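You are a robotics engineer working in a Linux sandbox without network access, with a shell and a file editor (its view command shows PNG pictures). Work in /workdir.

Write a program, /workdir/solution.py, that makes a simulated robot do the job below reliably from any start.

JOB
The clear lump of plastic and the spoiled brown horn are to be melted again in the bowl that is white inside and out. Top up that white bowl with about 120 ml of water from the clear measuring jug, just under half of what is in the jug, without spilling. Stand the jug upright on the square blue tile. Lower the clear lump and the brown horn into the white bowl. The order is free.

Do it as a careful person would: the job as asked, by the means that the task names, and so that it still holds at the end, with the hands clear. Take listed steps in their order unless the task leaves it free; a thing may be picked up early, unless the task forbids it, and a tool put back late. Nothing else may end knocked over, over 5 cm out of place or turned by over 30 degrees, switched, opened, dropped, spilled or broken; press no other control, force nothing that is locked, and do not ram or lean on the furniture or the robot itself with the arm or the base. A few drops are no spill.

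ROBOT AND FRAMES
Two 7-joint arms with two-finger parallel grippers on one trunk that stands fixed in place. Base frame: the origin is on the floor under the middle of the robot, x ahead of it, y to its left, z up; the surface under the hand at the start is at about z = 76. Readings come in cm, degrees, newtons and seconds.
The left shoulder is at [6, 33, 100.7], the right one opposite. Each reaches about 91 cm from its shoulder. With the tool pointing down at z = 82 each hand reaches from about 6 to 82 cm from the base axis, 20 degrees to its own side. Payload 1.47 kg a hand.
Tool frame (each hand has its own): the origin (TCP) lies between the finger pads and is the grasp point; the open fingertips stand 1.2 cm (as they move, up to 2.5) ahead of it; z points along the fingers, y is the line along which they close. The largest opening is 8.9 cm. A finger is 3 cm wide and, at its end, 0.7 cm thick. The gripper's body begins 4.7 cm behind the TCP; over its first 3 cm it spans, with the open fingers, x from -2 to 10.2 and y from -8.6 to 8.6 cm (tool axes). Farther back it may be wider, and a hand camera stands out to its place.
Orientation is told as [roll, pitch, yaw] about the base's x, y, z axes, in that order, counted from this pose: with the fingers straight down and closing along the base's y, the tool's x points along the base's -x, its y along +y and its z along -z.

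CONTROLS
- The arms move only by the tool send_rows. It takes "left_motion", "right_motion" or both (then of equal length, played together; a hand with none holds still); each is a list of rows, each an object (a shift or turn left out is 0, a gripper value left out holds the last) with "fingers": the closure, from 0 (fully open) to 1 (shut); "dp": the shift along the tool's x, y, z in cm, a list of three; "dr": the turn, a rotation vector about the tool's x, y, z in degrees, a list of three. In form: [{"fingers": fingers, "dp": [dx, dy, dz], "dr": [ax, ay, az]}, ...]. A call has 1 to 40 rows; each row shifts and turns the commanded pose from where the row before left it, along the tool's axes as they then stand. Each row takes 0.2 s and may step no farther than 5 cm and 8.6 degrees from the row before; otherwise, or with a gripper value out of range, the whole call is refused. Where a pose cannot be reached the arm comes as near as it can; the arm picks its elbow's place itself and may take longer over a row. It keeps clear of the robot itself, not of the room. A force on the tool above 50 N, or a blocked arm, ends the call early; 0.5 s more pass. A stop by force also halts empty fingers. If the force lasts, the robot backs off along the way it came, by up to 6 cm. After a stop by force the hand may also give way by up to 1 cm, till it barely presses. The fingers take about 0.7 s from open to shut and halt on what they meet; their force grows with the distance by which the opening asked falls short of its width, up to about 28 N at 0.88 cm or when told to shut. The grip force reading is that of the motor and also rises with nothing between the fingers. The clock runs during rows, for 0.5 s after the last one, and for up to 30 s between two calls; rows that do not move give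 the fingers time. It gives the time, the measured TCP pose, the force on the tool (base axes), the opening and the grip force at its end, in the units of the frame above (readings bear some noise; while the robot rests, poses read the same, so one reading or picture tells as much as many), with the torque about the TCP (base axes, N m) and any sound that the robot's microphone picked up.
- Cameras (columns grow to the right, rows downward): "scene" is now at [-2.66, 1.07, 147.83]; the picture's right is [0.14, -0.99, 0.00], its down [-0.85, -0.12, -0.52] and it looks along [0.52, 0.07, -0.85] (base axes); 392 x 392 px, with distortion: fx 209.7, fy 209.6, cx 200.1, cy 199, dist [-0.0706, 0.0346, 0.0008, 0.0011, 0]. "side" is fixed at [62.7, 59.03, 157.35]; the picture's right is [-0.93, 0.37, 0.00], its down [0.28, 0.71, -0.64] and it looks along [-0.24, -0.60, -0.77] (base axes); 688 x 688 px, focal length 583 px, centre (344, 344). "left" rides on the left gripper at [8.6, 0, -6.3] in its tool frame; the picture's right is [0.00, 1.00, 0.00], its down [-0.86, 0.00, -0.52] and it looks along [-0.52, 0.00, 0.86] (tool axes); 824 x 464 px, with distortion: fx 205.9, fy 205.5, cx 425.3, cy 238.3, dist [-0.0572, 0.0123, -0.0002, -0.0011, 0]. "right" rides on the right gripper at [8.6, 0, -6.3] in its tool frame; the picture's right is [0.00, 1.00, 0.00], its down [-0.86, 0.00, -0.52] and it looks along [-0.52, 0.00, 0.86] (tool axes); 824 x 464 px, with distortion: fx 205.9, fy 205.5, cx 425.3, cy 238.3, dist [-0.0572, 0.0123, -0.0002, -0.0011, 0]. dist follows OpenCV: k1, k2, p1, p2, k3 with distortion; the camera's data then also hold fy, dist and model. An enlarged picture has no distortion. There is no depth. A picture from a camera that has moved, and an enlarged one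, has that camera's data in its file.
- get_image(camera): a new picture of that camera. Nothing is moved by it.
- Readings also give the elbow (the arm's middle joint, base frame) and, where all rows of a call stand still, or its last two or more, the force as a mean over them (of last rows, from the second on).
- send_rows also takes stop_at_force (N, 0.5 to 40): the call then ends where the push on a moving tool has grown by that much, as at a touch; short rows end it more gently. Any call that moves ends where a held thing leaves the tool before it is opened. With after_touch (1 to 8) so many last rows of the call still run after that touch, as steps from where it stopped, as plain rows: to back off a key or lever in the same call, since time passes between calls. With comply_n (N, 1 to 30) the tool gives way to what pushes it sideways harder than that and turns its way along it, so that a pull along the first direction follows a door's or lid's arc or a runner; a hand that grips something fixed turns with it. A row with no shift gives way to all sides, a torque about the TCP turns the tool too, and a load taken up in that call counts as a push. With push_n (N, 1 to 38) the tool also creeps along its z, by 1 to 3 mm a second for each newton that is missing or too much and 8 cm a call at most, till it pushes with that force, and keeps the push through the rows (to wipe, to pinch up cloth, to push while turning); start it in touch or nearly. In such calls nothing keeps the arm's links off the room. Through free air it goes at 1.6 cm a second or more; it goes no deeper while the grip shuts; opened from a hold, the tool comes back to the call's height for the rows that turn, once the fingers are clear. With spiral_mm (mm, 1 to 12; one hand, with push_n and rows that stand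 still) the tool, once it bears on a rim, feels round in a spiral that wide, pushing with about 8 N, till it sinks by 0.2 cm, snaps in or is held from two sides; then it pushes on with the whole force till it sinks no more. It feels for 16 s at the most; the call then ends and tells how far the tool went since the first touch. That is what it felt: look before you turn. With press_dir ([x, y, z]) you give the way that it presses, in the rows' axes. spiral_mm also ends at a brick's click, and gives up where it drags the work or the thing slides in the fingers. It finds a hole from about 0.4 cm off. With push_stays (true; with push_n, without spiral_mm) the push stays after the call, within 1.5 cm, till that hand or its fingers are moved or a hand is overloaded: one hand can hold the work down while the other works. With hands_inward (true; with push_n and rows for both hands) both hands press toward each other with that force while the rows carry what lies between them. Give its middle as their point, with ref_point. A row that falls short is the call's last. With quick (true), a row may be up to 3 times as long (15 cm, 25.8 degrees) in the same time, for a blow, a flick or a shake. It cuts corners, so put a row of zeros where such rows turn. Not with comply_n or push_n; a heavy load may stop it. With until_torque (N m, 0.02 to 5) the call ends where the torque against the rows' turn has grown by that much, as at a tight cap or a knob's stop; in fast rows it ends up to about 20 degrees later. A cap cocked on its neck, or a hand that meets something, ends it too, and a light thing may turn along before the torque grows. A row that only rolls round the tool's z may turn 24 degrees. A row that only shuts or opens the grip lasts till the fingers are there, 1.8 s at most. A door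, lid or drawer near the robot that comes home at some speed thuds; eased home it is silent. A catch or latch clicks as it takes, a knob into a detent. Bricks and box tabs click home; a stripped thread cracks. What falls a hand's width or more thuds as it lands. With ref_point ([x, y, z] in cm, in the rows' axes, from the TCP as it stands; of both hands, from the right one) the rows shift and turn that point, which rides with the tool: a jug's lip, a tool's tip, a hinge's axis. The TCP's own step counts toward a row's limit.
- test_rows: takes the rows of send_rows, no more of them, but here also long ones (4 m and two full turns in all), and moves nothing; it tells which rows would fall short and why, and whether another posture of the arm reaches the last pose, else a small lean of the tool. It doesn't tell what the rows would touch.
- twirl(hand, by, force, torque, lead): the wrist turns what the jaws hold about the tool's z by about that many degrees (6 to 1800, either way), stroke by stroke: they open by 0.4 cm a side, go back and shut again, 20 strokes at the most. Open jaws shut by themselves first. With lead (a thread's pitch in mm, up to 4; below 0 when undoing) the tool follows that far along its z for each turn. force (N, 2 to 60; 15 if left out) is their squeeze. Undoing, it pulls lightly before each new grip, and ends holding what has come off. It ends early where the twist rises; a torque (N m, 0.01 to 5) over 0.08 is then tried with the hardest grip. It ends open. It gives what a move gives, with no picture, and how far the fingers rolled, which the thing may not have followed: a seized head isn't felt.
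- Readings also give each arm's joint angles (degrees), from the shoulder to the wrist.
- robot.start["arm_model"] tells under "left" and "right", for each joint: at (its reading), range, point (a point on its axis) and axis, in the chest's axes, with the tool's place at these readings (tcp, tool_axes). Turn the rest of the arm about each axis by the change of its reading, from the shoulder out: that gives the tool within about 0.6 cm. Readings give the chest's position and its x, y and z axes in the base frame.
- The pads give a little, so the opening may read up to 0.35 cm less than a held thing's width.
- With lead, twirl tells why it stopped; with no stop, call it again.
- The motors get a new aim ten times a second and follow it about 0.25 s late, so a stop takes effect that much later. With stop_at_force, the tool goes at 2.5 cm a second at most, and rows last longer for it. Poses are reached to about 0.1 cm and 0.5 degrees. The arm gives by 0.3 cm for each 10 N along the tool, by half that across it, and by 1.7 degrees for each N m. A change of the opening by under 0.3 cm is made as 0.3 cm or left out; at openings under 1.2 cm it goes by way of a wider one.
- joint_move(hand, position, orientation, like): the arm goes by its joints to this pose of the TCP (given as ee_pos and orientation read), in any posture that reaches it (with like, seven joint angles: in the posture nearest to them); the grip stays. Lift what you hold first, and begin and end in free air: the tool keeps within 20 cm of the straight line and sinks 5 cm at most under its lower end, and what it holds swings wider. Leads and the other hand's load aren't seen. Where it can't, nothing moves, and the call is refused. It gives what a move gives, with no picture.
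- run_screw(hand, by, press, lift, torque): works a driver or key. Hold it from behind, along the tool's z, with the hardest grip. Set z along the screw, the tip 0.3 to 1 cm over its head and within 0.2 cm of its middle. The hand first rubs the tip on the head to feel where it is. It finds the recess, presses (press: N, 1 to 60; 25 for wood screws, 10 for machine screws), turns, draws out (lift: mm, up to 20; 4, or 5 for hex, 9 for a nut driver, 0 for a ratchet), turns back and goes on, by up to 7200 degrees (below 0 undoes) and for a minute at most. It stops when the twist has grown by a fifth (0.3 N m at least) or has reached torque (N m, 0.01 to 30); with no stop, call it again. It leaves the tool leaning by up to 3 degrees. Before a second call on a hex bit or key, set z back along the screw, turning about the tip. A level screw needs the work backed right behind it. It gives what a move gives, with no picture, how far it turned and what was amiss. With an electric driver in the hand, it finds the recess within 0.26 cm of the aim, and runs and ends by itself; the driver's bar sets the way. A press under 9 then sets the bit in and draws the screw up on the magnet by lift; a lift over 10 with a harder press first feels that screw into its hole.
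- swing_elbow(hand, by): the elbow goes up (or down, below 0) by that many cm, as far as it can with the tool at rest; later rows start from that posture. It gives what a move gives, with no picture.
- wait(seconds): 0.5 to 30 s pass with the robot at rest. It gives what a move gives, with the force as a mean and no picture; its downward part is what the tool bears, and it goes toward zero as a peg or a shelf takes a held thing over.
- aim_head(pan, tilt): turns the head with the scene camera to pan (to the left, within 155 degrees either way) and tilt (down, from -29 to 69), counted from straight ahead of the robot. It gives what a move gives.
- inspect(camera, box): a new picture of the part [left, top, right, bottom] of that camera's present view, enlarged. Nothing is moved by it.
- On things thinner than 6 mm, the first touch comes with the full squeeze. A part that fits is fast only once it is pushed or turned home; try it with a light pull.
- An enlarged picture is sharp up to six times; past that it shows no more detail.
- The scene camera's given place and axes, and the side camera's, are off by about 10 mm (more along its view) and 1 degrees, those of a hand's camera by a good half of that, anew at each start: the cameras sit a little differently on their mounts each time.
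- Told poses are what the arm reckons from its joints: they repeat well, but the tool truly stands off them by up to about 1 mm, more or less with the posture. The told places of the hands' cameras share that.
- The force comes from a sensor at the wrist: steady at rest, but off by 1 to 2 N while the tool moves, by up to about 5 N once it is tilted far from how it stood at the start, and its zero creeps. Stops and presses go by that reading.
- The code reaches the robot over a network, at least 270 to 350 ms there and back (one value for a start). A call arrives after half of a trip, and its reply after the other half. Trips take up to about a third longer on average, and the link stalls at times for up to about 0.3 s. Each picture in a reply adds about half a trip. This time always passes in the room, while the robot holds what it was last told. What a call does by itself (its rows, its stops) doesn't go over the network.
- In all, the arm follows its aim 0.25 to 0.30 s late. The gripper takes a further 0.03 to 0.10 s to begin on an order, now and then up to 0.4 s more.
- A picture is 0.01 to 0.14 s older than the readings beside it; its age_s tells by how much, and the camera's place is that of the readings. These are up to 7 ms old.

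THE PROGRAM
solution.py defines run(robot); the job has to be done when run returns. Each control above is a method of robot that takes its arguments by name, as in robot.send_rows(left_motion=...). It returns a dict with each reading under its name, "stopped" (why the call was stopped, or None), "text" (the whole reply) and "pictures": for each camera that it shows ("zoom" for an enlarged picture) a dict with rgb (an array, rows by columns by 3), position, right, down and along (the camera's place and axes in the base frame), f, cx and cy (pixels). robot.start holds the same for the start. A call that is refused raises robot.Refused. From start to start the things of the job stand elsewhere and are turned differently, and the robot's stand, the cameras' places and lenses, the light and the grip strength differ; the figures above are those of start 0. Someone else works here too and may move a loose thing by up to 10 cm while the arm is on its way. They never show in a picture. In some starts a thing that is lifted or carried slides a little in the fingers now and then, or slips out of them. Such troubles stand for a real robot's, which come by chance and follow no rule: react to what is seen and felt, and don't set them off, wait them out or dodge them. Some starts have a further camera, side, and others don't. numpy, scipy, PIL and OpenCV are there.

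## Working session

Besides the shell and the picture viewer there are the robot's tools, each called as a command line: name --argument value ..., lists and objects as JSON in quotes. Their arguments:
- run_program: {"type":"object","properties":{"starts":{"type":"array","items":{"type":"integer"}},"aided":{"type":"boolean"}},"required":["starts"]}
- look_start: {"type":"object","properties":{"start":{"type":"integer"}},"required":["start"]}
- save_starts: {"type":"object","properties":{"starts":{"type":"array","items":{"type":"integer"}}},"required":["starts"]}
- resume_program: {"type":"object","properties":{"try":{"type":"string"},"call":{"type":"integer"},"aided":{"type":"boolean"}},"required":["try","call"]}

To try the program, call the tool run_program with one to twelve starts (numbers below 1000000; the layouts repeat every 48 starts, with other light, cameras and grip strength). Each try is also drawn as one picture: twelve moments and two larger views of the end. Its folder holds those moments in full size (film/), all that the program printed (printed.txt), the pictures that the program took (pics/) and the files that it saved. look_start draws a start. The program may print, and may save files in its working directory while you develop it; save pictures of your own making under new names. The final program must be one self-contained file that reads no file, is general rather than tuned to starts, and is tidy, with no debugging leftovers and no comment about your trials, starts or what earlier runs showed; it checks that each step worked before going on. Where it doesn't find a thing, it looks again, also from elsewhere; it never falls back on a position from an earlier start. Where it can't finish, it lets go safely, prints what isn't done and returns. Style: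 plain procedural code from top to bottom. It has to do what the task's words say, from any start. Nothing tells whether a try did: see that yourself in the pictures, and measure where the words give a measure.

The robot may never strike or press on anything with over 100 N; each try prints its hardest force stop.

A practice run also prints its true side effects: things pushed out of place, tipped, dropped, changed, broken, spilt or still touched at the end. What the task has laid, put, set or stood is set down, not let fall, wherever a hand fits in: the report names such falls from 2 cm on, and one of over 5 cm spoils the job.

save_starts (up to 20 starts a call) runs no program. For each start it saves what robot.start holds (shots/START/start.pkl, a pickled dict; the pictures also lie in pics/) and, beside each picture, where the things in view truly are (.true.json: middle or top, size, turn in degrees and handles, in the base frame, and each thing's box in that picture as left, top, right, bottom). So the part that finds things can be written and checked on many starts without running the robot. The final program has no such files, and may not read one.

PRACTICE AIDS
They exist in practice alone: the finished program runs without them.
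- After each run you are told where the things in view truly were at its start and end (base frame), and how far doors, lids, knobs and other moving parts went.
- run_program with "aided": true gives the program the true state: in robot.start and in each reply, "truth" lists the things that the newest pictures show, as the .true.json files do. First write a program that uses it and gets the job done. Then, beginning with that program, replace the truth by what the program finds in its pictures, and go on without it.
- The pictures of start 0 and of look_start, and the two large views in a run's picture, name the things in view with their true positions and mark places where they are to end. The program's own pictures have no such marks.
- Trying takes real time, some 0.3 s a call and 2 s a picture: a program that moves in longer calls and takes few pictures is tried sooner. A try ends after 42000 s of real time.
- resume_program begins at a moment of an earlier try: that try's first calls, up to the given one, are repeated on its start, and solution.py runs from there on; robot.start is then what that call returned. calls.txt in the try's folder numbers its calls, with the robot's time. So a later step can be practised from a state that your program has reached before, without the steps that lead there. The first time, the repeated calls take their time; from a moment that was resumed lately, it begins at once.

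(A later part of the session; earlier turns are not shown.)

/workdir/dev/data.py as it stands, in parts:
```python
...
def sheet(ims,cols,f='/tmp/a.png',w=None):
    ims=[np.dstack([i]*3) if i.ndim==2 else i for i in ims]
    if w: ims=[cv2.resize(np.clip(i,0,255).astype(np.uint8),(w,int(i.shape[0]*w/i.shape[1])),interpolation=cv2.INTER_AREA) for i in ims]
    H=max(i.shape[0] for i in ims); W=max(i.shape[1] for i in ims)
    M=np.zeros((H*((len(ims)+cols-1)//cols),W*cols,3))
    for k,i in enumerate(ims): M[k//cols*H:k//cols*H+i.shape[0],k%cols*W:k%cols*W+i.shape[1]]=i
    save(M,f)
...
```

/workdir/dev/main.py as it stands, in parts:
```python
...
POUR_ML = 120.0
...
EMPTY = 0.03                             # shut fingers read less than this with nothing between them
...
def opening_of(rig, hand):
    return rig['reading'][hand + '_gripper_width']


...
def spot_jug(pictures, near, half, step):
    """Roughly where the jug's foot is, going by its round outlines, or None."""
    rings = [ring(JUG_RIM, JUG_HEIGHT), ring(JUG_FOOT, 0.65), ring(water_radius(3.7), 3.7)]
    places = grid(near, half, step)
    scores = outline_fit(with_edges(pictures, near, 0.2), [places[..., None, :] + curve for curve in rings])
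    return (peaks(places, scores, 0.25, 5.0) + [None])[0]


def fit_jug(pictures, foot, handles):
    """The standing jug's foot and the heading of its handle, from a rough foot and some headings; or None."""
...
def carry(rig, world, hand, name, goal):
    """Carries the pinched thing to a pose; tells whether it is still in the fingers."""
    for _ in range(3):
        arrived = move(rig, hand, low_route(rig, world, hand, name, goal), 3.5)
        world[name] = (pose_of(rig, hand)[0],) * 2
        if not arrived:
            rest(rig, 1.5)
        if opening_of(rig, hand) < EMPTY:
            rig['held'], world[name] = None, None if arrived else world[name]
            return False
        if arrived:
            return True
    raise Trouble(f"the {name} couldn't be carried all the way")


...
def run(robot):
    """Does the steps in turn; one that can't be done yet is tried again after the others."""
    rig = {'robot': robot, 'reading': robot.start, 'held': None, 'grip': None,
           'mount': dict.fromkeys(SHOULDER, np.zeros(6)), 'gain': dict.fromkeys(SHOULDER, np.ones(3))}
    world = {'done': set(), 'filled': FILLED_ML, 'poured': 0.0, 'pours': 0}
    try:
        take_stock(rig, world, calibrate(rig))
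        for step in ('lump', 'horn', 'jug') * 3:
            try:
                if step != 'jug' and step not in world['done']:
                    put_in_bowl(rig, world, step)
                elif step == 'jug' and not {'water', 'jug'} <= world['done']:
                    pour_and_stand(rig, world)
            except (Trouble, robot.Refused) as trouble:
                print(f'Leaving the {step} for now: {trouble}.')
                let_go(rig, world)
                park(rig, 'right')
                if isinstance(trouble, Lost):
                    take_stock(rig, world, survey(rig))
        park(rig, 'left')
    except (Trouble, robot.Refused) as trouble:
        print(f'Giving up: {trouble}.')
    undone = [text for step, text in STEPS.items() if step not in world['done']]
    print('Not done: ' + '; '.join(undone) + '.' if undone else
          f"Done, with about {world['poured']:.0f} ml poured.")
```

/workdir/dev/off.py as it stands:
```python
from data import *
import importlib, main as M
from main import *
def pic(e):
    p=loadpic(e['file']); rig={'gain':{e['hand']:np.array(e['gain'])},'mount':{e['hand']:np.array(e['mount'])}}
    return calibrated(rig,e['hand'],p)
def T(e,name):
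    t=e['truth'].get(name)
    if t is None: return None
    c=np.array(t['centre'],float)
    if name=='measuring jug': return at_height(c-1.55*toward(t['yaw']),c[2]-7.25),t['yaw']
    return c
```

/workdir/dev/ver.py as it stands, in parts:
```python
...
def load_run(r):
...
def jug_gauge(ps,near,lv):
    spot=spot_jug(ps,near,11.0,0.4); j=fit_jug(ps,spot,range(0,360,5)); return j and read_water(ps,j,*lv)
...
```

View /tmp/a.png

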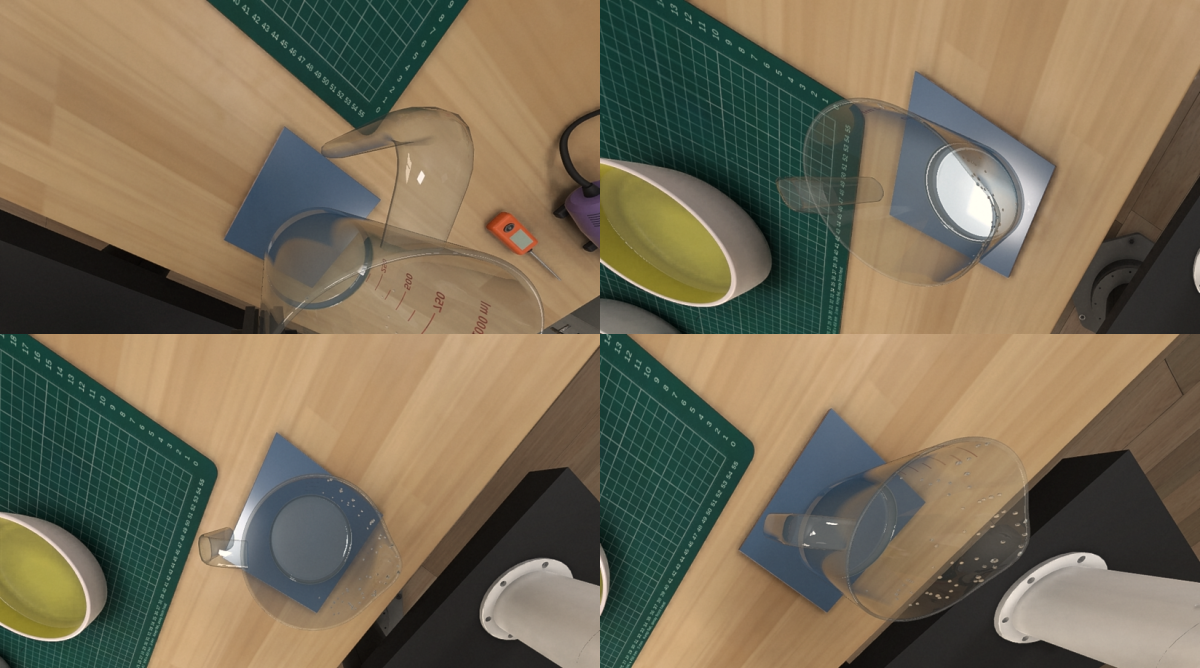

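```bash
cd /workdir && python3 - <<'EOF'
p='dev/main.py'; s=open(p).read()
def rep(a,b):
    global s
    assert s.count(a)==1,(s.count(a),a)
    s=s.replace(a,b)
rep('''        if opening_of(rig, hand) < EMPTY:
            rig['held'], world[name]''','''        if opening_of(rig, hand) < EMPTY:
            print(f'The {name} slipped out of the fingers.')
            rig['held'], world[name]''')
rep('''    print('Not done: ' + '; '.join(undone) + '.' if undone else
          f"Done, with about {world['poured']:.0f} ml poured.")''','''    if undone:
        print('Not done: ' + '; '.join(undone) + '.')
    elif world['poured'] > POUR_ML + 20.0:
        print(f"All is in place, but too much was poured: about {world['poured']:.0f} ml.")
    else:
        print(f"Done, with about {world['poured']:.0f} ml poured.")''')
open(p,'w').write(s)
EOF
cp dev/main.py solution.py; python3 -c "import ast;ast.parse(open('solution.py').read())"; md5sum solution.py
```

```text
dd8c92178150482864c11ef60ae75fe9  solution.py
```

run_program --starts '[42,43,44,45,46,47]'

```text
start 42: the program ran to its end; ended at 222 s after 104 calls; force stops 0; side effects: none; picture: runs/022_start42/film.png
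truly, at the start (base frame, cm): measuring jug middle [37.4, 17.2, 83.2], turned 99.0 degrees; white bowl middle [71.7, 13.2, 79.3], turned 116.0 degrees; ceramic tile top [45.0, -28.0, 76.7], turned -95.0 degrees; plastic lump middle [46.5, 0.0, 76.5]; painted horn middle [49.4, 7.0, 79.2], turned 114.0 degrees; ceramic tile middle [45.0, -28.0, 76.3], turned -90.0 degrees
truly, at the end (base frame, cm): measuring jug middle [46.4, -27.3, 83.9], turned 31.0 degrees; white bowl middle [71.7, 13.2, 79.3], turned 116.0 degrees; ceramic tile top [45.0, -28.0, 76.7], turned -95.0 degrees; plastic lump middle [72.2, 14.3, 78.4]; painted horn middle [70.5, 10.6, 80.0], turned -166.0 degrees; checked tea towel middle [70.3, 43.3, 77.1], its own corners [[58.9, 51.7, 76.3], [58.7, 50.7, 76.9], [58.1, 50.1, 77.5], [60.0, 52.0, 77.8]], 26% lying open; slotted spoon middle [73.8, 58.5, 77.2], turned 5.0 degrees; spoon middle [66.5, 65.5, 76.9], turned -9.0 degrees
truly, parts that move: thermometer button slides from 0 (shut) to 2 (open) mm: -0 at the start, -0 to -0 on the way, -0 at the end; heat gun switch slides from 0 (shut) to 10 (open) mm: 0 at the start, 0 to 0 on the way, 0 at the end; kitchen scale tare button slides from 0 (shut) to 2 (open) mm: -0 at the start, -0 to -0 on the way, -0 at the end
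Leaving the lump for now: the hand has no room round the lump.
Done, with about 120 ml poured.

start 43: the program ran to its end; ended at 236 s after 105 calls; force stops 0; side effects: none; picture: runs/022_start43/film.png
truly, at the start (base frame, cm): measuring jug middle [40.0, 28.2, 83.2], turned -178.0 degrees; white bowl middle [76.4, 20.2, 79.3], turned -52.0 degrees; ceramic tile top [40.0, -28.0, 76.7], turned -95.0 degrees; plastic lump middle [41.5, 0.0, 76.5]; painted horn middle [42.7, 5.7, 79.2], turned -28.0 degrees; ceramic tile middle [40.0, -28.0, 76.3], turned -90.0 degrees; green bowl middle [65.7, -7.0, 79.3], turned -90.0 degrees
truly, at the end (base frame, cm): measuring jug middle [41.4, -27.3, 83.9], turned 28.0 degrees; white bowl middle [76.4, 20.2, 79.3], turned -52.0 degrees; ceramic tile top [40.0, -28.0, 76.7], turned -95.0 degrees; plastic lump middle [76.9, 21.7, 78.6]; painted horn middle [75.4, 18.0, 80.0], turned 58.0 degrees; checked tea towel middle [65.3, 43.3, 77.1], its own corners [[53.9, 51.7, 76.3], [53.7, 50.7, 76.9], [53.1, 50.1, 77.5], [55.0, 52.0, 77.8]], 26% lying open; slotted spoon middle [68.8, 58.5, 77.2], turned 5.0 degrees; thermometer button middle [54.0, -53.4, 77.6], slid to -0.0 (shut 0.0, open 0.2); spoon middle [61.5, 65.5, 76.9], turned -9.0 degrees; probe thermometer middle [54.0, -62.0, 76.8], turned -90.0 degrees; heat gun switch middle [61.5, -65.0, 82.2], slid to 0.0 (shut 0.0, open 1.0)
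truly, parts that move: thermometer button slides from 0 (shut) to 2 (open) mm: -0 at the start, -0 to -0 on the way, -0 at the end; heat gun switch slides from 0 (shut) to 10 (open) mm: 0 at the start, 0 to 0 on the way, 0 at the end; dial turns from 0 (shut) to 355 (open) degrees: 0 at the start, 0 to 0 on the way, 0 at the end; kitchen scale tare button slides from 0 (shut) to 2 (open) mm: -0 at the start, -0 to -0 on the way, -0 at the end
Leaving the lump for now: the hand has no room round the lump.
Done, with about 120 ml poured.

start 44: the program ran to its end; ended at 221 s after 100 calls; force stops 0; side effects: none; picture: runs/022_start44/film.png
truly, at the start (base frame, cm): measuring jug middle [44.4, 29.8, 83.2], turned 88.0 degrees; white bowl middle [74.8, 24.4, 79.3], turned 171.0 degrees; ceramic tile top [40.0, -28.0, 76.7], turned -95.0 degrees; plastic lump middle [41.5, 0.0, 76.5]; painted horn middle [34.4, -6.9, 79.2], turned 117.0 degrees; ceramic tile middle [40.0, -28.0, 76.3], turned -90.0 degrees
truly, at the end (base frame, cm): measuring jug middle [41.4, -27.3, 83.9], turned 29.0 degrees; white bowl middle [74.8, 24.4, 79.3], turned 171.0 degrees; ceramic tile top [40.0, -28.0, 76.7], turned -95.0 degrees; plastic lump middle [71.6, 25.7, 78.1]; painted horn middle [75.2, 22.0, 80.0], turned -136.0 degrees; checked tea towel middle [65.3, 43.3, 77.1], its own corners [[53.9, 51.7, 76.3], [53.7, 50.7, 76.9], [53.1, 50.1, 77.5], [55.0, 52.0, 77.8]], 26% lying open; slotted spoon middle [68.8, 58.5, 77.2], turned 5.0 degrees; thermometer button middle [54.0, -53.4, 77.6], slid to -0.0 (shut 0.0, open 0.2); spoon middle [61.5, 65.5, 76.9], turned -9.0 degrees; probe thermometer middle [54.0, -62.0, 76.8], turned -90.0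 degrees; heat gun switch middle [61.5, -65.0, 82.2], slid to 0.0 (shut 0.0, open 1.0)
truly, parts that move: thermometer button slides from 0 (shut) to 2 (open) mm: -0 at the start, -0 to -0 on the way, -0 at the end; heat gun switch slides from 0 (shut) to 10 (open) mm: 0 at the start, 0 to 0 on the way, 0 at the end; dial turns from 0 (shut) to 355 (open) degrees: 0 at the start, 0 to 0 on the way, 0 at the end; kitchen scale tare button slides from 0 (shut) to 2 (open) mm: -0 at the start, -0 to -0 on the way, -0 at the end
Done, with about 118 ml poured.

start 45: the program ran to its end; ended at 227 s after 99 calls; force stops 0; side effects: none; picture: runs/022_start45/film.png
truly, at the start (base frame, cm): measuring jug middle [33.5, 36.1, 83.2], turned -148.0 degrees; white bowl middle [71.7, 18.0, 79.3], turned -87.0 degrees; ceramic tile top [40.0, -23.0, 76.7], turned -95.0 degrees; plastic lump middle [41.5, 5.0, 76.5]; painted horn middle [31.5, 9.2, 79.2], turned -131.0 degrees; ceramic tile middle [40.0, -23.0, 76.3], turned -90.0 degrees
truly, at the end (base frame, cm): measuring jug middle [41.0, -22.0, 83.9], turned 42.0 degrees; white bowl middle [71.7, 18.0, 79.3], turned -87.0 degrees; ceramic tile top [40.0, -23.0, 76.7], turned -95.0 degrees; plastic lump middle [72.5, 21.0, 78.2]; painted horn middle [71.4, 15.3, 80.0], turned -146.0 degrees; checked tea towel middle [65.3, 48.3, 77.1], its own corners [[53.9, 56.7, 76.3], [53.7, 55.7, 76.9], [53.1, 55.1, 77.5], [55.0, 57.0, 77.8]], 26% lying open; slotted spoon middle [68.8, 63.5, 77.2], turned 5.0 degrees; probe thermometer middle [54.0, -57.0, 76.8], turned -90.0 degrees; heat gun switch middle [61.5, -60.0, 82.2], slid to 0.0 (shut 0.0, open 1.0); spoon middle [61.5, 70.5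, 76.9], turned -9.0 degrees
truly, parts that move: thermometer button slides from 0 (shut) to 2 (open) mm: -0 at the start, -0 to -0 on the way, -0 at the end; heat gun switch slides from 0 (shut) to 10 (open) mm: 0 at the start, 0 to 0 on the way, 0 at the end
Done, with about 118 ml poured.

start 46: the program ran to its end; ended at 217 s after 104 calls; force stops 0; side effects: none; picture: runs/022_start46/film.png
truly, at the start (base frame, cm): measuring jug middle [33.3, 15.1, 83.2], turned 16.0 degrees; white bowl middle [63.7, 15.7, 79.3], turned -62.0 degrees; ceramic tile top [40.0, -28.0, 76.7], turned -95.0 degrees; plastic lump middle [41.5, 0.0, 76.5]; painted horn middle [45.7, -5.6, 79.2], turned -139.0 degrees; ceramic tile middle [40.0, -28.0, 76.3], turned -90.0 degrees; checked tea towel middle [65.3, 43.3, 77.1], its own corners [[53.9, 51.7, 76.3], [53.7, 50.7, 76.9], [53.1, 50.1, 77.5], [55.0, 52.0, 77.8]], 26% lying open
truly, at the end (base frame, cm): measuring jug middle [41.4, -27.3, 83.9], turned 29.0 degrees; white bowl middle [63.7, 15.7, 79.3], turned -62.0 degrees; ceramic tile top [40.0, -28.0, 76.7], turned -95.0 degrees; plastic lump middle [64.5, 19.2, 78.2]; painted horn middle [63.6, 13.0, 80.0], turned -145.0 degrees; checked tea towel middle [65.3, 43.3, 77.1], its own corners [[53.9, 51.7, 76.3], [53.7, 50.7, 76.9], [53.1, 50.1, 77.5], [55.0, 52.0, 77.8]], 26% lying open; slotted spoon middle [68.8, 58.5, 77.2], turned 5.0 degrees; spoon middle [61.5, 65.5, 76.9], turned -9.0 degrees; probe thermometer middle [54.0, -62.0, 76.8], turned -90.0 degrees; heat gun switch middle [61.5, -65.0, 82.2], slid to 0.0 (shut 0.0, open 1.0)
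truly, parts that move: thermometer button slides from 0 (shut) to 2 (open) mm: -0 at the start, -0 to -0 on the way, -0 at the end; heat gun switch slides from 0 (shut) to 10 (open) mm: 0 at the start, 0 to 0 on the way, 0 at the end
Done, with about 120 ml poured.

start 47: the program ran to its end; ended at 229 s after 105 calls; force stops 0; side effects: none; picture: runs/022_start47/film.png
truly, at the start (base frame, cm): measuring jug middle [40.3, 35.0, 83.2], turned -65.0 degrees; white bowl middle [61.8, 26.8, 79.3], turned -34.0 degrees; ceramic tile top [40.0, -23.0, 76.7], turned -95.0 degrees; plastic lump middle [41.5, 5.0, 76.5]; painted horn middle [32.4, -2.7, 79.2], turned 163.0 degrees; ceramic tile middle [40.0, -23.0, 76.3], turned -90.0 degrees
truly, at the end (base frame, cm): measuring jug middle [40.8, -22.5, 83.9], turned 33.0 degrees; white bowl middle [61.8, 26.8, 79.3], turned -34.0 degrees; ceramic tile top [40.0, -23.0, 76.7], turned -95.0 degrees; plastic lump middle [61.9, 28.1, 78.2]; painted horn middle [60.5, 25.0, 80.0], turned -10.0 degrees; checked tea towel middle [65.3, 48.3, 77.1], its own corners [[53.9, 56.7, 76.3], [53.6, 55.7, 76.9], [53.1, 55.1, 77.5], [55.0, 57.0, 77.8]], 26% lying open; slotted spoon middle [68.8, 63.5, 77.2], turned 5.0 degrees; thermometer button middle [54.0, -48.4, 77.6], slid to -0.0 (shut 0.0, open 0.2); probe thermometer middle [54.0, -57.0, 76.8], turned -90.0 degrees; heat gun switch middle [61.5, -60.0, 82.2], slid to 0.0 (shut 0.0, open 1.0); spoon middle [61.5, 70.5, 76.9], turned -9.0 degrees
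truly, parts that move: thermometer button slides from 0 (shut) to 2 (open) mm: -0 at the start, -0 to -0 on the way, -0 at the end; heat gun switch slides from 0 (shut) to 10 (open) mm: 0 at the start, 0 to 0 on the way, 0 at the end
Done, with about 118 ml poured.
```

```bash
cd /workdir && md5sum solution.py dev/main.py && cd dev && python3 ver.py 022
```

```text
dd8c92178150482864c11ef60ae75fe9  solution.py
dd8c92178150482864c11ef60ae75fe9  dev/main.pyTraceback (most recent call last):
  File "/workdir/dev/ver.py", line 27, in <module>
    v0=jug_gauge(P[5:8],jug,(3,5)); v1=jug_gauge(P[-3:],tile,(1.6,4.6))
                                       ~~~~~~~~~^^^^^^^^^^^^^^^^^^^^^^^
  File "/workdir/dev/ver.py", line 21, in jug_gauge
    spot=spot_jug(ps,near,11.0,0.4); j=fit_jug(ps,spot,range(0,360,5)); return j and read_water(ps,j,*lv)
                                       ~~~~~~~^^^^^^^^^^^^^^^^^^^^^^^^
  File "/workdir/dev/main.py", line 736, in fit_jug
    rough, fine = (with_edges(pictures, foot + 7.0 * UP, size) for size in (0.22, 0.08))
    ^^^^^^^^^^^
  File "/workdir/dev/main.py", line 736, in <genexpr>
    rough, fine = (with_edges(pictures, foot + 7.0 * UP, size) for size in (0.22, 0.08))
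                                        ~~~~~^~~~~~~~~~
TypeError: unsupported operand type(s) for +: 'NoneType' and 'float'
```

View /tmp/a.png

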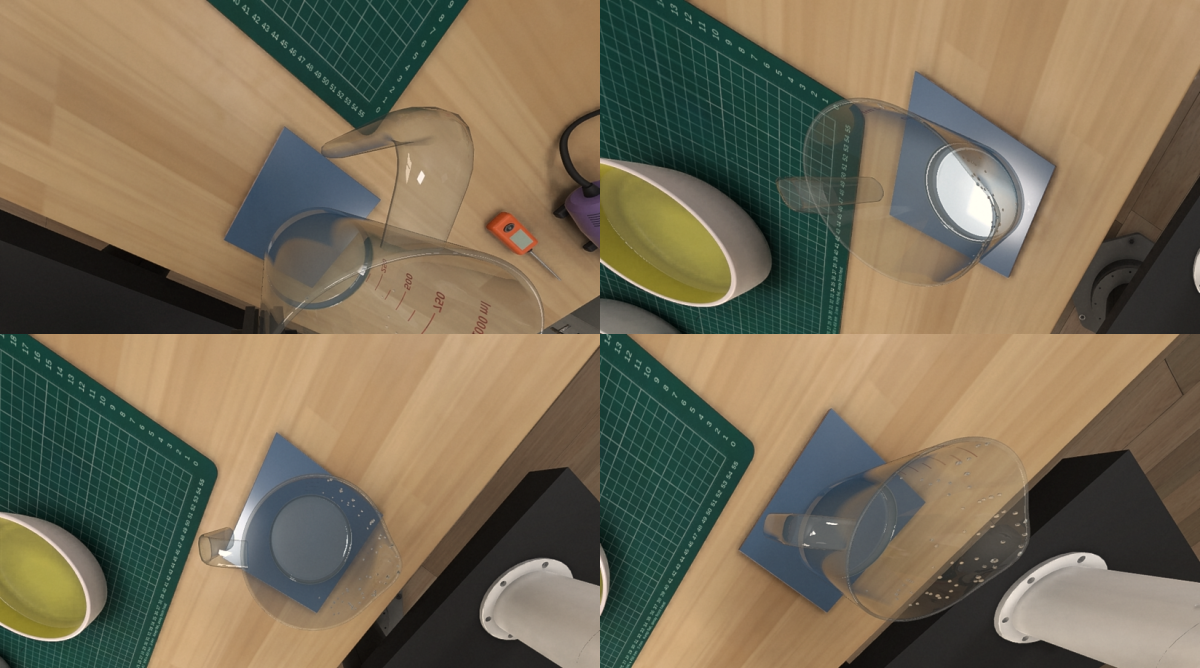

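```bash
cd /workdir/dev && python3 - <<'EOF'
s=open('ver.py').read()
s=s.replace("v1=jug_gauge(P[-3:],tile,(1.6,4.6))","k=max(i for i,p in enumerate(P) if p['gauge']); J=[p for p in P[k+1:] if abs(p['position'][2]-113)<0.8][-3:]; v1=jug_gauge(J,tile,(1.6,4.6))")
s=s.replace("spot=spot_jug(ps,near,11.0,0.4); j=fit_jug(ps,spot,range(0,360,5));","spot=spot_jug(ps,near,11.0,0.4); j=None if spot is None else fit_jug(ps,spot,range(0,360,5));")
open('ver.py','w').write(s)
EOF
rm -f /tmp/a.png; python3 ver.py 022
```

```text
022_start42 levels [2.5, 2.49, 3.17, 3.29, 3.35, 3.34] ml [-1, 94, 111, 120, 118] jug 250 127 gone 123
022_start43 levels [2.41, 2.41, 3.12, 3.21, 3.25, 3.26] ml [0, 100, 113, 118, 120] jug 246 136 gone 110
022_start44 levels [2.64, 2.64, 3.36, 3.49, 3.49] ml [0, 102, 120, 120] jug 251 146 gone 106
022_start45 levels [2.52, 2.51, 3.16, 3.35, 3.35] ml [-1, 90, 117, 117] jug 254 153 gone 101
022_start46 levels [2.55, 2.5, 3.12, 3.29, 3.35, 3.35] ml [-7, 80, 104, 113, 113] jug 266 133 gone 132
022_start47 levels [2.51, 2.5, 3.12, 3.32, 3.35, 3.34] ml [-1, 86, 114, 118, 117] jug 254 None gone None
```

View /tmp/a.png

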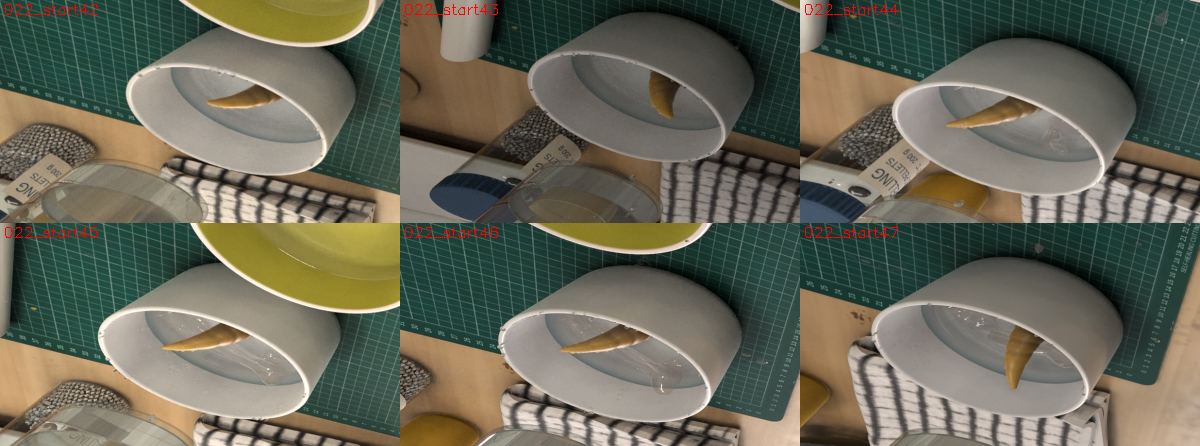

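run_program --starts '[100,105,106,108,111,112,114,115,116,118,119,121]'

```text
start 100: the program ran to its end; ended at 230 s after 100 calls; force stops 0; side effects: none; picture: runs/023_start100/film.png
truly, at the start (base frame, cm): measuring jug middle [40.9, 45.7, 83.2], turned -127.0 degrees; white bowl middle [59.0, 22.5, 79.3], turned 6.0 degrees; ceramic tile top [40.0, -23.0, 76.7], turned -95.0 degrees; plastic lump middle [41.5, 5.0, 76.5]; painted horn middle [28.3, -18.4, 79.2], turned 89.0 degrees; green bowl middle [65.7, -2.0, 79.3], turned -90.0 degrees; ceramic tile middle [40.0, -23.0, 76.3], turned -90.0 degrees; cutting mat middle [74.0, 5.5, 76.1], turned -90.0 degrees
truly, at the end (base frame, cm): measuring jug middle [41.2, -22.1, 83.9], turned 31.0 degrees; white bowl middle [59.0, 22.5, 79.3], turned 6.0 degrees; ceramic tile top [40.0, -23.0, 76.7], turned -95.0 degrees; plastic lump middle [59.1, 24.0, 78.3]; painted horn middle [59.1, 20.0, 80.0], turned -137.0 degrees; checked tea towel middle [65.3, 48.3, 77.1], its own corners [[53.9, 56.7, 76.3], [53.7, 55.7, 76.9], [53.1, 55.1, 77.5], [55.0, 57.0, 77.8]], 26% lying open; slotted spoon middle [68.8, 63.5, 77.2], turned 5.0 degrees; probe thermometer middle [54.0, -57.0, 76.8], turned -90.0 degrees; heat gun switch middle [61.5, -60.0, 82.2], slid to 0.0 (shut 0.0, open 1.0); spoon middle [61.5, 70.5, 76.9], turned -9.0 degrees
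truly, parts that move: thermometer button slides from 0 (shut) to 2 (open) mm: -0 at the start, -0 to -0 on the way, -0 at the end; heat gun switch slides from 0 (shut) to 10 (open) mm: 0 at the start, 0 to 0 on the way, 0 at the end
Done, with about 118 ml poured.

start 105: the program ran to its end; ended at 264 s after 120 calls; force stops 0; side effects: none; picture: runs/023_start105/film.png
truly, at the start (base frame, cm): measuring jug middle [27.2, 33.8, 83.2], turned -29.0 degrees; white bowl middle [59.0, 15.9, 79.3], turned 27.0 degrees; ceramic tile top [35.0, -28.0, 76.7], turned -95.0 degrees; plastic lump middle [36.5, 0.0, 76.5]; painted horn middle [22.2, -16.1, 79.2], turned 166.0 degrees; ceramic tile middle [35.0, -28.0, 76.3], turned -90.0 degrees; green bowl middle [60.7, -7.0, 79.3], turned -90.0 degrees
truly, at the end (base frame, cm): measuring jug middle [36.3, -27.1, 83.9], turned 30.0 degrees; white bowl middle [59.0, 15.9, 79.3], turned 27.0 degrees; ceramic tile top [35.0, -28.0, 76.7], turned -95.0 degrees; plastic lump middle [59.5, 17.3, 78.4]; painted horn middle [58.8, 13.4, 80.0], turned -145.0 degrees; checked tea towel middle [60.3, 43.3, 77.1], its own corners [[48.9, 51.7, 76.3], [48.7, 50.7, 76.9], [48.1, 50.1, 77.5], [50.0, 52.0, 77.8]], 26% lying open; slotted spoon middle [63.8, 58.5, 77.2], turned 5.0 degrees; probe thermometer middle [49.0, -62.0, 76.8], turned -90.0 degrees; spoon middle [56.5, 65.5, 76.9], turned -9.0 degrees; heat gun switch middle [56.5, -65.0, 82.2], slid to 0.0 (shut 0.0, open 1.0); heat gun middle [56.5, -66.2, 78.9], turned 90.0 degrees; pellet jar lid middle [82.0, 38.5, 84.2], turned -90.0 degrees; weighing cup middle [78.5, 49.0, 78.5], turned -90.0 degrees
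truly, parts that move: thermometer button slides from 0 (shut) to 2 (open) mm: -0 at the start, -0 to -0 on the way, -0 at the end; heat gun switch slides from 0 (shut) to 10 (open) mm: 0 at the start, 0 to 0 on the way, 0 at the end
The horn slipped out of the fingers.
Done, with about 127 ml poured.

start 106: the program ran to its end; ended at 234 s after 104 calls; force stops 0; side effects: none; picture: runs/023_start106/film.png
truly, at the start (base frame, cm): measuring jug middle [27.9, 23.8, 83.2], turned 120.0 degrees; white bowl middle [70.9, 18.2, 79.3], turned -148.0 degrees; ceramic tile top [35.0, -23.0, 76.7], turned -95.0 degrees; plastic lump middle [36.5, 5.0, 76.5]; painted horn middle [42.3, -9.9, 79.2], turned 117.0 degrees; ceramic tile middle [35.0, -23.0, 76.3], turned -90.0 degrees; green bowl middle [60.7, -2.0, 79.3], turned -90.0 degrees
truly, at the end (base frame, cm): measuring jug middle [35.6, -21.6, 83.9], turned 67.0 degrees; white bowl middle [70.9, 18.2, 79.3], turned -148.0 degrees; ceramic tile top [35.0, -23.0, 76.7], turned -95.0 degrees; plastic lump middle [71.5, 21.7, 78.2]; painted horn middle [70.9, 15.6, 80.0], turned -144.0 degrees; checked tea towel middle [60.3, 48.3, 77.1], its own corners [[48.9, 56.7, 76.3], [48.7, 55.7, 76.9], [48.1, 55.1, 77.5], [50.0, 57.0, 77.8]], 26% lying open; heat gun switch middle [56.5, -60.0, 82.2], slid to 0.0 (shut 0.0, open 1.0); probe thermometer middle [49.0, -57.0, 76.8], turned -90.0 degrees; slotted spoon middle [63.8, 63.5, 77.2], turned 5.0 degrees; pellet jar lid middle [82.0, 43.5, 84.2], turned -90.0 degrees; heat gun middle [56.5, -61.2, 78.9], turned 90.0 degrees; spoon middle [56.5, 70.5, 76.9], turned -9.0 degrees; weighing cup middle [78.5, 54.0, 78.5], turned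 -90.0 degrees
truly, parts that move: thermometer button slides from 0 (shut) to 2 (open) mm: -0 at the start, -0 to -0 on the way, -0 at the end; heat gun switch slides from 0 (shut) to 10 (open) mm: 0 at the start, 0 to 0 on the way, 0 at the end
Done, with about 121 ml poured.

start 108: the program ran to its end; ended at 270 s after 116 calls; force stops 0; side effects: none; picture: runs/023_start108/film.png
truly, at the start (base frame, cm): measuring jug middle [35.0, 25.8, 83.2], turned 85.0 degrees; white bowl middle [70.2, 16.8, 79.3], turned 113.0 degrees; ceramic tile top [35.0, -23.0, 76.7], turned -95.0 degrees; plastic lump middle [36.5, 5.0, 76.5]; painted horn middle [47.2, -28.1, 79.2], turned 76.0 degrees; ceramic tile middle [35.0, -23.0, 76.3], turned -90.0 degrees; green bowl middle [60.7, -2.0, 79.3], turned -90.0 degrees; checked tea towel middle [60.3, 48.3, 77.1], its own corners [[48.9, 56.7, 76.3], [48.7, 55.7, 76.9], [48.1, 55.1, 77.5], [50.0, 57.0, 77.8]], 26% lying open
truly, at the end (base frame, cm): measuring jug middle [35.5, -21.8, 83.9], turned 66.0 degrees; white bowl middle [70.2, 16.8, 79.3], turned 113.0 degrees; ceramic tile top [35.0, -23.0, 76.7], turned -95.0 degrees; plastic lump middle [68.9, 17.6, 78.4]; painted horn middle [69.6, 13.1, 80.3], turned 173.0 degrees; checked tea towel middle [60.3, 48.3, 77.1], its own corners [[48.9, 56.7, 76.3], [48.7, 55.7, 76.9], [48.1, 55.1, 77.5], [50.0, 57.0, 77.8]], 26% lying open; heat gun switch middle [56.5, -60.0, 82.2], slid to 0.0 (shut 0.0, open 1.0); thermometer button middle [49.0, -48.4, 77.6], slid to -0.0 (shut 0.0, open 0.2); probe thermometer middle [49.0, -57.0, 76.8], turned -90.0 degrees; slotted spoon middle [63.8, 63.5, 77.2], turned 5.0 degrees; heat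 gun middle [56.5, -61.2, 78.9], turned 90.0 degrees; pellet jar lid middle [82.0, 43.5, 84.2], turned -90.0 degrees; spoon middle [56.5, 70.5, 76.9], turned -9.0 degrees
truly, parts that move: thermometer button slides from 0 (shut) to 2 (open) mm: -0 at the start, -0 to -0 on the way, -0 at the end; heat gun switch slides from 0 (shut) to 10 (open) mm: 0 at the start, 0 to 0 on the way, 0 at the end; kettle switch turns from 0 (shut) to 14 (open) degrees: 0 at the start, 0 to 0 on the way, 0 at the end
Done, with about 117 ml poured.

start 111: the program ran to its end; ended at 266 s after 125 calls; force stops 0; side effects: white bowl was pushed out of place; picture: runs/023_start111/film.png
truly, at the start (base frame, cm): measuring jug middle [40.4, 23.9, 83.2], turned -28.0 degrees; white bowl middle [73.1, 7.8, 79.3], turned -45.0 degrees; ceramic tile top [45.0, -33.0, 76.7], turned -95.0 degrees; plastic lump middle [46.5, -5.0, 76.5]; painted horn middle [44.4, -19.0, 79.2], turned -94.0 degrees; ceramic tile middle [45.0, -33.0, 76.3], turned -90.0 degrees
truly, at the end (base frame, cm): measuring jug middle [40.4, 23.9, 83.2], turned -28.0 degrees; white bowl middle [78.7, 6.6, 79.3], turned -36.0 degrees; ceramic tile top [45.0, -33.0, 76.7], turned -95.0 degrees; plastic lump middle [79.1, 8.5, 77.9]; painted horn middle [76.7, 5.6, 78.0], turned 45.0 degrees; checked tea towel middle [70.3, 38.3, 77.1], its own corners [[58.9, 46.7, 76.3], [58.7, 45.7, 76.9], [58.1, 45.1, 77.5], [60.0, 47.0, 77.8]], 26% lying open; slotted spoon middle [73.8, 53.5, 77.2], turned 5.0 degrees; spoon middle [66.5, 60.5, 76.9], turned -9.0 degrees; thermometer button middle [59.0, -58.4, 77.6], slid to -0.0 (shut 0.0, open 0.2)
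truly, parts that move: thermometer button slides from 0 (shut) to 2 (open) mm: -0 at the start, -0 to -0 on the way, -0 at the end
The horn slipped out of the fingers.
Leaving the jug for now: there is no room to pour from the jug and to stand it on the tile.
Leaving the jug for now: there is no room to pour from the jug and to stand it on the tile.
Leaving the jug for now: there is no room to pour from the jug and to stand it on the tile.
Not done: top up the white bowl with 120 ml; stand the jug on the blue tile.

start 112: the program ran to its end; ended at 224 s after 102 calls; force stops 0; side effects: none; picture: runs/023_start112/film.png
truly, at the start (base frame, cm): measuring jug middle [42.3, 39.6, 83.2], turned -3.0 degrees; white bowl middle [79.0, 18.9, 79.3], turned 92.0 degrees; ceramic tile top [45.0, -28.0, 76.7], turned -95.0 degrees; plastic lump middle [46.5, 0.0, 76.5]; painted horn middle [50.7, -7.5, 79.2], turned -98.0 degrees; ceramic tile middle [45.0, -28.0, 76.3], turned -90.0 degrees
truly, at the end (base frame, cm): measuring jug middle [46.2, -27.1, 83.9], turned 34.0 degrees; white bowl middle [79.0, 18.9, 79.3], turned 92.0 degrees; ceramic tile top [45.0, -28.0, 76.7], turned -95.0 degrees; plastic lump middle [79.0, 21.7, 78.1]; painted horn middle [79.7, 16.6, 80.0], turned -135.0 degrees; checked tea towel middle [70.3, 43.3, 77.1], its own corners [[58.9, 51.7, 76.3], [58.7, 50.7, 76.9], [58.1, 50.1, 77.5], [60.0, 52.0, 77.8]], 26% lying open; slotted spoon middle [73.8, 58.5, 77.2], turned 5.0 degrees; spoon middle [66.5, 65.5, 76.9], turned -9.0 degrees
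truly, parts that move: thermometer button slides from 0 (shut) to 2 (open) mm: -0 at the start, -0 to -0 on the way, -0 at the end; dial turns from 0 (shut) to 355 (open) degrees: 0 at the start, 0 to 0 on the way, 0 at the end; kitchen scale tare button slides from 0 (shut) to 2 (open) mm: -0 at the start, -0 to -0 on the way, -0 at the end
Done, with about 120 ml poured.

start 114: the program ran to its end; ended at 383 s after 166 calls; force stops 0; side effects: none; picture: runs/023_start114/film.png
truly, at the start (base frame, cm): measuring jug middle [42.3, 26.6, 83.2], turned -176.0 degrees; white bowl middle [77.3, 13.1, 79.3], turned -14.0 degrees; ceramic tile top [40.0, -33.0, 76.7], turned -95.0 degrees; plastic lump middle [41.5, -5.0, 76.5]; painted horn middle [29.3, -7.2, 79.2], turned 163.0 degrees; ceramic tile middle [40.0, -33.0, 76.3], turned -90.0 degrees; green bowl middle [65.7, -12.0, 79.3], turned -90.0 degrees
truly, at the end (base frame, cm): measuring jug middle [40.5, -31.9, 83.9], turned 66.0 degrees; white bowl middle [77.3, 13.1, 79.3], turned -14.0 degrees; ceramic tile top [40.0, -33.0, 76.7], turned -95.0 degrees; plastic lump middle [76.7, 14.9, 78.3]; painted horn middle [77.9, 10.2, 80.0], turned -135.0 degrees; checked tea towel middle [65.3, 38.3, 77.1], its own corners [[53.9, 46.7, 76.3], [53.7, 45.7, 76.9], [53.1, 45.1, 77.5], [55.0, 47.0, 77.8]], 26% lying open; slotted spoon middle [68.8, 53.5, 77.2], turned 5.0 degrees; spoon middle [61.5, 60.5, 76.9], turned -9.0 degrees; probe thermometer middle [54.0, -67.0, 76.8], turned -90.0 degrees; ceramic tile middle [40.0, -33.0, 76.3], turned -90.0 degrees; heat gun switch middle [61.5, -70.0, 82.2], slid to 0.0 (shut 0.0, open 1.0)
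truly, parts that move: thermometer button slides from 0 (shut) to 2 (open) mm: -0 at the start, -0 to -0 on the way, -0 at the end; heat gun switch slides from 0 (shut) to 10 (open) mm: 0 at the start, 0 to 0 on the way, 0 at the end; dial turns from 0 (shut) to 355 (open) degrees: 0 at the start, 0 to 0 on the way, 0 at the end; kitchen scale tare button slides from 0 (shut) to 2 (open) mm: -0 at the start, -0 to -0 on the way, -0 at the end
Done, with about 117 ml poured.

start 115: the program ran to its end; ended at 248 s after 110 calls; force stops 0; side effects: none; picture: runs/023_start115/film.png
truly, at the start (base frame, cm): measuring jug middle [37.4, 19.4, 83.2], turned -39.0 degrees; white bowl middle [61.1, 16.0, 79.3], turned -43.0 degrees; ceramic tile top [40.0, -28.0, 76.7], turned -95.0 degrees; plastic lump middle [41.5, 0.0, 76.5]; painted horn middle [27.5, -27.5, 79.2], turned 1.0 degrees; ceramic tile middle [40.0, -28.0, 76.3], turned -90.0 degrees; green bowl middle [65.7, -7.0, 79.3], turned -90.0 degrees
truly, at the end (base frame, cm): measuring jug middle [40.8, -27.5, 83.9], turned 27.0 degrees; white bowl middle [61.1, 16.0, 79.3], turned -43.0 degrees; ceramic tile top [40.0, -28.0, 76.7], turned -95.0 degrees; plastic lump middle [61.9, 19.4, 78.2]; painted horn middle [60.5, 13.8, 80.0], turned 35.0 degrees; checked tea towel middle [65.3, 43.3, 77.1], its own corners [[53.9, 51.7, 76.3], [53.7, 50.7, 76.9], [53.1, 50.1, 77.5], [55.0, 52.0, 77.8]], 26% lying open; slotted spoon middle [68.8, 58.5, 77.2], turned 5.0 degrees; spoon middle [61.5, 65.5, 76.9], turned -9.0 degrees; probe thermometer middle [54.0, -62.0, 76.8], turned -90.0 degrees; heat gun switch middle [61.5, -65.0, 82.2], slid to 0.0 (shut 0.0, open 1.0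)
truly, parts that move: thermometer button slides from 0 (shut) to 2 (open) mm: -0 at the start, -0 to -0 on the way, -0 at the end; heat gun switch slides from 0 (shut) to 10 (open) mm: 0 at the start, 0 to 0 on the way, 0 at the end
Done, with about 125 ml poured.

start 116: the program ran to its end; ended at 231 s after 103 calls; force stops 0; side effects: none; picture: runs/023_start116/film.png
truly, at the start (base frame, cm): measuring jug middle [39.0, 42.3, 83.2], turned 7.0 degrees; white bowl middle [60.6, 19.8, 79.3], turned -68.0 degrees; ceramic tile top [40.0, -28.0, 76.7], turned -95.0 degrees; plastic lump middle [41.5, 0.0, 76.5]; painted horn middle [39.5, -10.9, 79.2], turned -105.0 degrees; checked tea towel middle [65.3, 43.3, 77.1], its own corners [[53.9, 51.7, 76.3], [53.7, 50.7, 76.9], [53.1, 50.1, 77.5], [55.0, 52.0, 77.8]], 26% lying open; ceramic tile middle [40.0, -28.0, 76.3], turned -90.0 degrees
truly, at the end (base frame, cm): measuring jug middle [41.2, -27.2, 83.9], turned 29.0 degrees; white bowl middle [60.6, 19.8, 79.3], turned -68.0 degrees; ceramic tile top [40.0, -28.0, 76.7], turned -95.0 degrees; plastic lump middle [61.3, 22.8, 78.5]; painted horn middle [60.4, 17.4, 80.0], turned -139.0 degrees; checked tea towel middle [65.3, 43.3, 77.1], its own corners [[53.9, 51.7, 76.3], [53.7, 50.7, 76.9], [53.1, 50.1, 77.5], [55.0, 52.0, 77.8]], 26% lying open; slotted spoon middle [68.8, 58.5, 77.2], turned 5.0 degrees; spoon middle [61.5, 65.5, 76.9], turned -9.0 degrees; probe thermometer middle [54.0, -62.0, 76.8], turned -90.0 degrees; heat gun switch middle [61.5, -65.0, 82.2], slid to 0.0 (shut 0.0, open 1.0)
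truly, parts that move: thermometer button slides from 0 (shut) to 2 (open) mm: -0 at the start, -0 to -0 on the way, -0 at the end; heat gun switch slides from 0 (shut) to 10 (open) mm: 0 at the start, 0 to 0 on the way, 0 at the end
Done, with about 125 ml poured.

start 118: the program ran to its end; ended at 221 s after 99 calls; force stops 0; side effects: none; picture: runs/023_start118/film.png
truly, at the start (base frame, cm): measuring jug middle [34.0, 20.0, 83.2], turned 95.0 degrees; white bowl middle [64.7, 19.8, 79.3], turned -158.0 degrees; ceramic tile top [40.0, -28.0, 76.7], turned -95.0 degrees; plastic lump middle [41.5, 0.0, 76.5]; painted horn middle [43.4, 5.6, 79.2], turned -126.0 degrees; ceramic tile middle [40.0, -28.0, 76.3], turned -90.0 degrees; green bowl middle [65.7, -7.0, 79.3], turned -90.0 degrees
truly, at the end (base frame, cm): measuring jug middle [41.2, -27.3, 83.9], turned 22.0 degrees; white bowl middle [64.7, 19.8, 79.3], turned -158.0 degrees; ceramic tile top [40.0, -28.0, 76.7], turned -95.0 degrees; plastic lump middle [65.2, 20.9, 78.4]; painted horn middle [63.7, 17.4, 80.0], turned -14.0 degrees; checked tea towel middle [65.3, 43.3, 77.1], its own corners [[53.9, 51.7, 76.3], [53.7, 50.7, 76.9], [53.1, 50.1, 77.5], [55.0, 52.0, 77.8]], 26% lying open; slotted spoon middle [68.8, 58.5, 77.2], turned 5.0 degrees; spoon middle [61.5, 65.5, 76.9], turned -9.0 degrees; probe thermometer middle [54.0, -62.0, 76.8], turned -90.0 degrees; heat gun switch middle [61.5, -65.0, 82.2], slid to 0.0 (shut 0.0, open 1.0)
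truly, parts that move: thermometer button slides from 0 (shut) to 2 (open) mm: -0 at the start, -0 to -0 on the way, -0 at the end; heat gun switch slides from 0 (shut) to 10 (open) mm: 0 at the start, 0 to 0 on the way, 0 at the end
Leaving the lump for now: the hand has no room round the lump.
Done, with about 120 ml poured.

start 119: the program ran to its end; ended at 232 s after 103 calls; force stops 0; side effects: none; picture: runs/023_start119/film.png
truly, at the start (base frame, cm): measuring jug middle [41.4, 38.0, 83.2], turned -10.0 degrees; white bowl middle [74.6, 12.3, 79.3], turned -122.0 degrees; ceramic tile top [40.0, -28.0, 76.7], turned -95.0 degrees; plastic lump middle [41.5, 0.0, 76.5]; painted horn middle [31.8, 0.7, 79.2], turned 127.0 degrees; ceramic tile middle [40.0, -28.0, 76.3], turned -90.0 degrees
truly, at the end (base frame, cm): measuring jug middle [41.2, -27.3, 83.9], turned 34.0 degrees; white bowl middle [74.6, 12.3, 79.3], turned -122.0 degrees; ceramic tile top [40.0, -28.0, 76.7], turned -95.0 degrees; plastic lump middle [75.0, 14.9, 78.0]; painted horn middle [74.6, 10.0, 80.0], turned -148.0 degrees; checked tea towel middle [65.3, 43.3, 77.1], its own corners [[53.9, 51.7, 76.3], [53.7, 50.7, 76.9], [53.1, 50.1, 77.5], [55.0, 52.0, 77.8]], 26% lying open; slotted spoon middle [68.8, 58.5, 77.2], turned 5.0 degrees; spoon middle [61.5, 65.5, 76.9], turned -9.0 degrees; probe thermometer middle [54.0, -62.0, 76.8], turned -90.0 degrees; heat gun switch middle [61.5, -65.0, 82.2], slid to 0.0 (shut 0.0, open 1.0)
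truly, parts that move: thermometer button slides from 0 (shut) to 2 (open) mm: -0 at the start, -0 to -0 on the way, -0 at the end; heat gun switch slides from 0 (shut) to 10 (open) mm: 0 at the start, 0 to 0 on the way, 0 at the end
Done, with about 121 ml poured.

start 121: the program ran to its end; ended at 263 s after 123 calls; force stops 0; side effects: none; picture: runs/023_start121/film.png
truly, at the start (base frame, cm): measuring jug middle [35.0, 14.4, 83.2], turned -75.0 degrees; white bowl middle [59.4, 6.0, 79.3], turned 96.0 degrees; ceramic tile top [40.0, -33.0, 76.7], turned -95.0 degrees; plastic lump middle [41.5, -5.0, 76.5]; painted horn middle [43.7, -15.4, 79.2], turned -91.0 degrees; ceramic tile middle [40.0, -33.0, 76.3], turned -90.0 degrees
truly, at the end (base frame, cm): measuring jug middle [40.4, -31.9, 83.9], turned 66.0 degrees; white bowl middle [59.4, 6.0, 79.3], turned 96.0 degrees; ceramic tile top [40.0, -33.0, 76.7], turned -95.0 degrees; plastic lump middle [60.1, 6.6, 78.1]; painted horn middle [59.0, 2.8, 80.2], turned -155.0 degrees; checked tea towel middle [65.3, 38.3, 77.1], its own corners [[53.9, 46.7, 76.3], [53.7, 45.7, 76.9], [53.1, 45.1, 77.5], [55.0, 47.0, 77.8]], 26% lying open; slotted spoon middle [68.8, 53.5, 77.2], turned 5.0 degrees; spoon middle [61.5, 60.5, 76.9], turned -9.0 degrees; thermometer button middle [54.0, -58.4, 77.6], slid to -0.0 (shut 0.0, open 0.2); probe thermometer middle [54.0, -67.0, 76.8], turned -90.0 degrees; ceramic tile middle [40.0, -33.0, 76.3], turned -90.0 degrees
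truly, parts that move: thermometer button slides from 0 (shut) to 2 (open) mm: -0 at the start, -0 to -0 on the way, -0 at the end; heat gun switch slides from 0 (shut) to 10 (open) mm: 0 at the start, 0 to 0 on the way, 0 at the end
Done, with about 121 ml poured.
```

```bash
cd /workdir && cp dev/main.py dev/main_v23.py && sed -n 25,125p runs/023_start111/calls.txt | paste - - - - | column -t && cd dev && python3 - <<'EOF'
from ver import *
P=load_run('/workdir/runs/023_start111')
ims=[]
for k,p in enumerate(P):
    print(k,os.path.basename(p['file']),np.round(p['position'],1),np.round(p['along'],2))
for k in range(8,min(len(P),24)):
    im=P[k]['rgb']; s=400/max(im.shape[:2]); im=cv2.resize(im,None,fx=s,fy=s,interpolation=cv2.INTER_AREA); cv2.putText(im,str(k),(3,18),0,.7,(255,0,0),2); ims.append(im)
sheet(ims,4)
EOF
```

```text
bash: column: command not found
```

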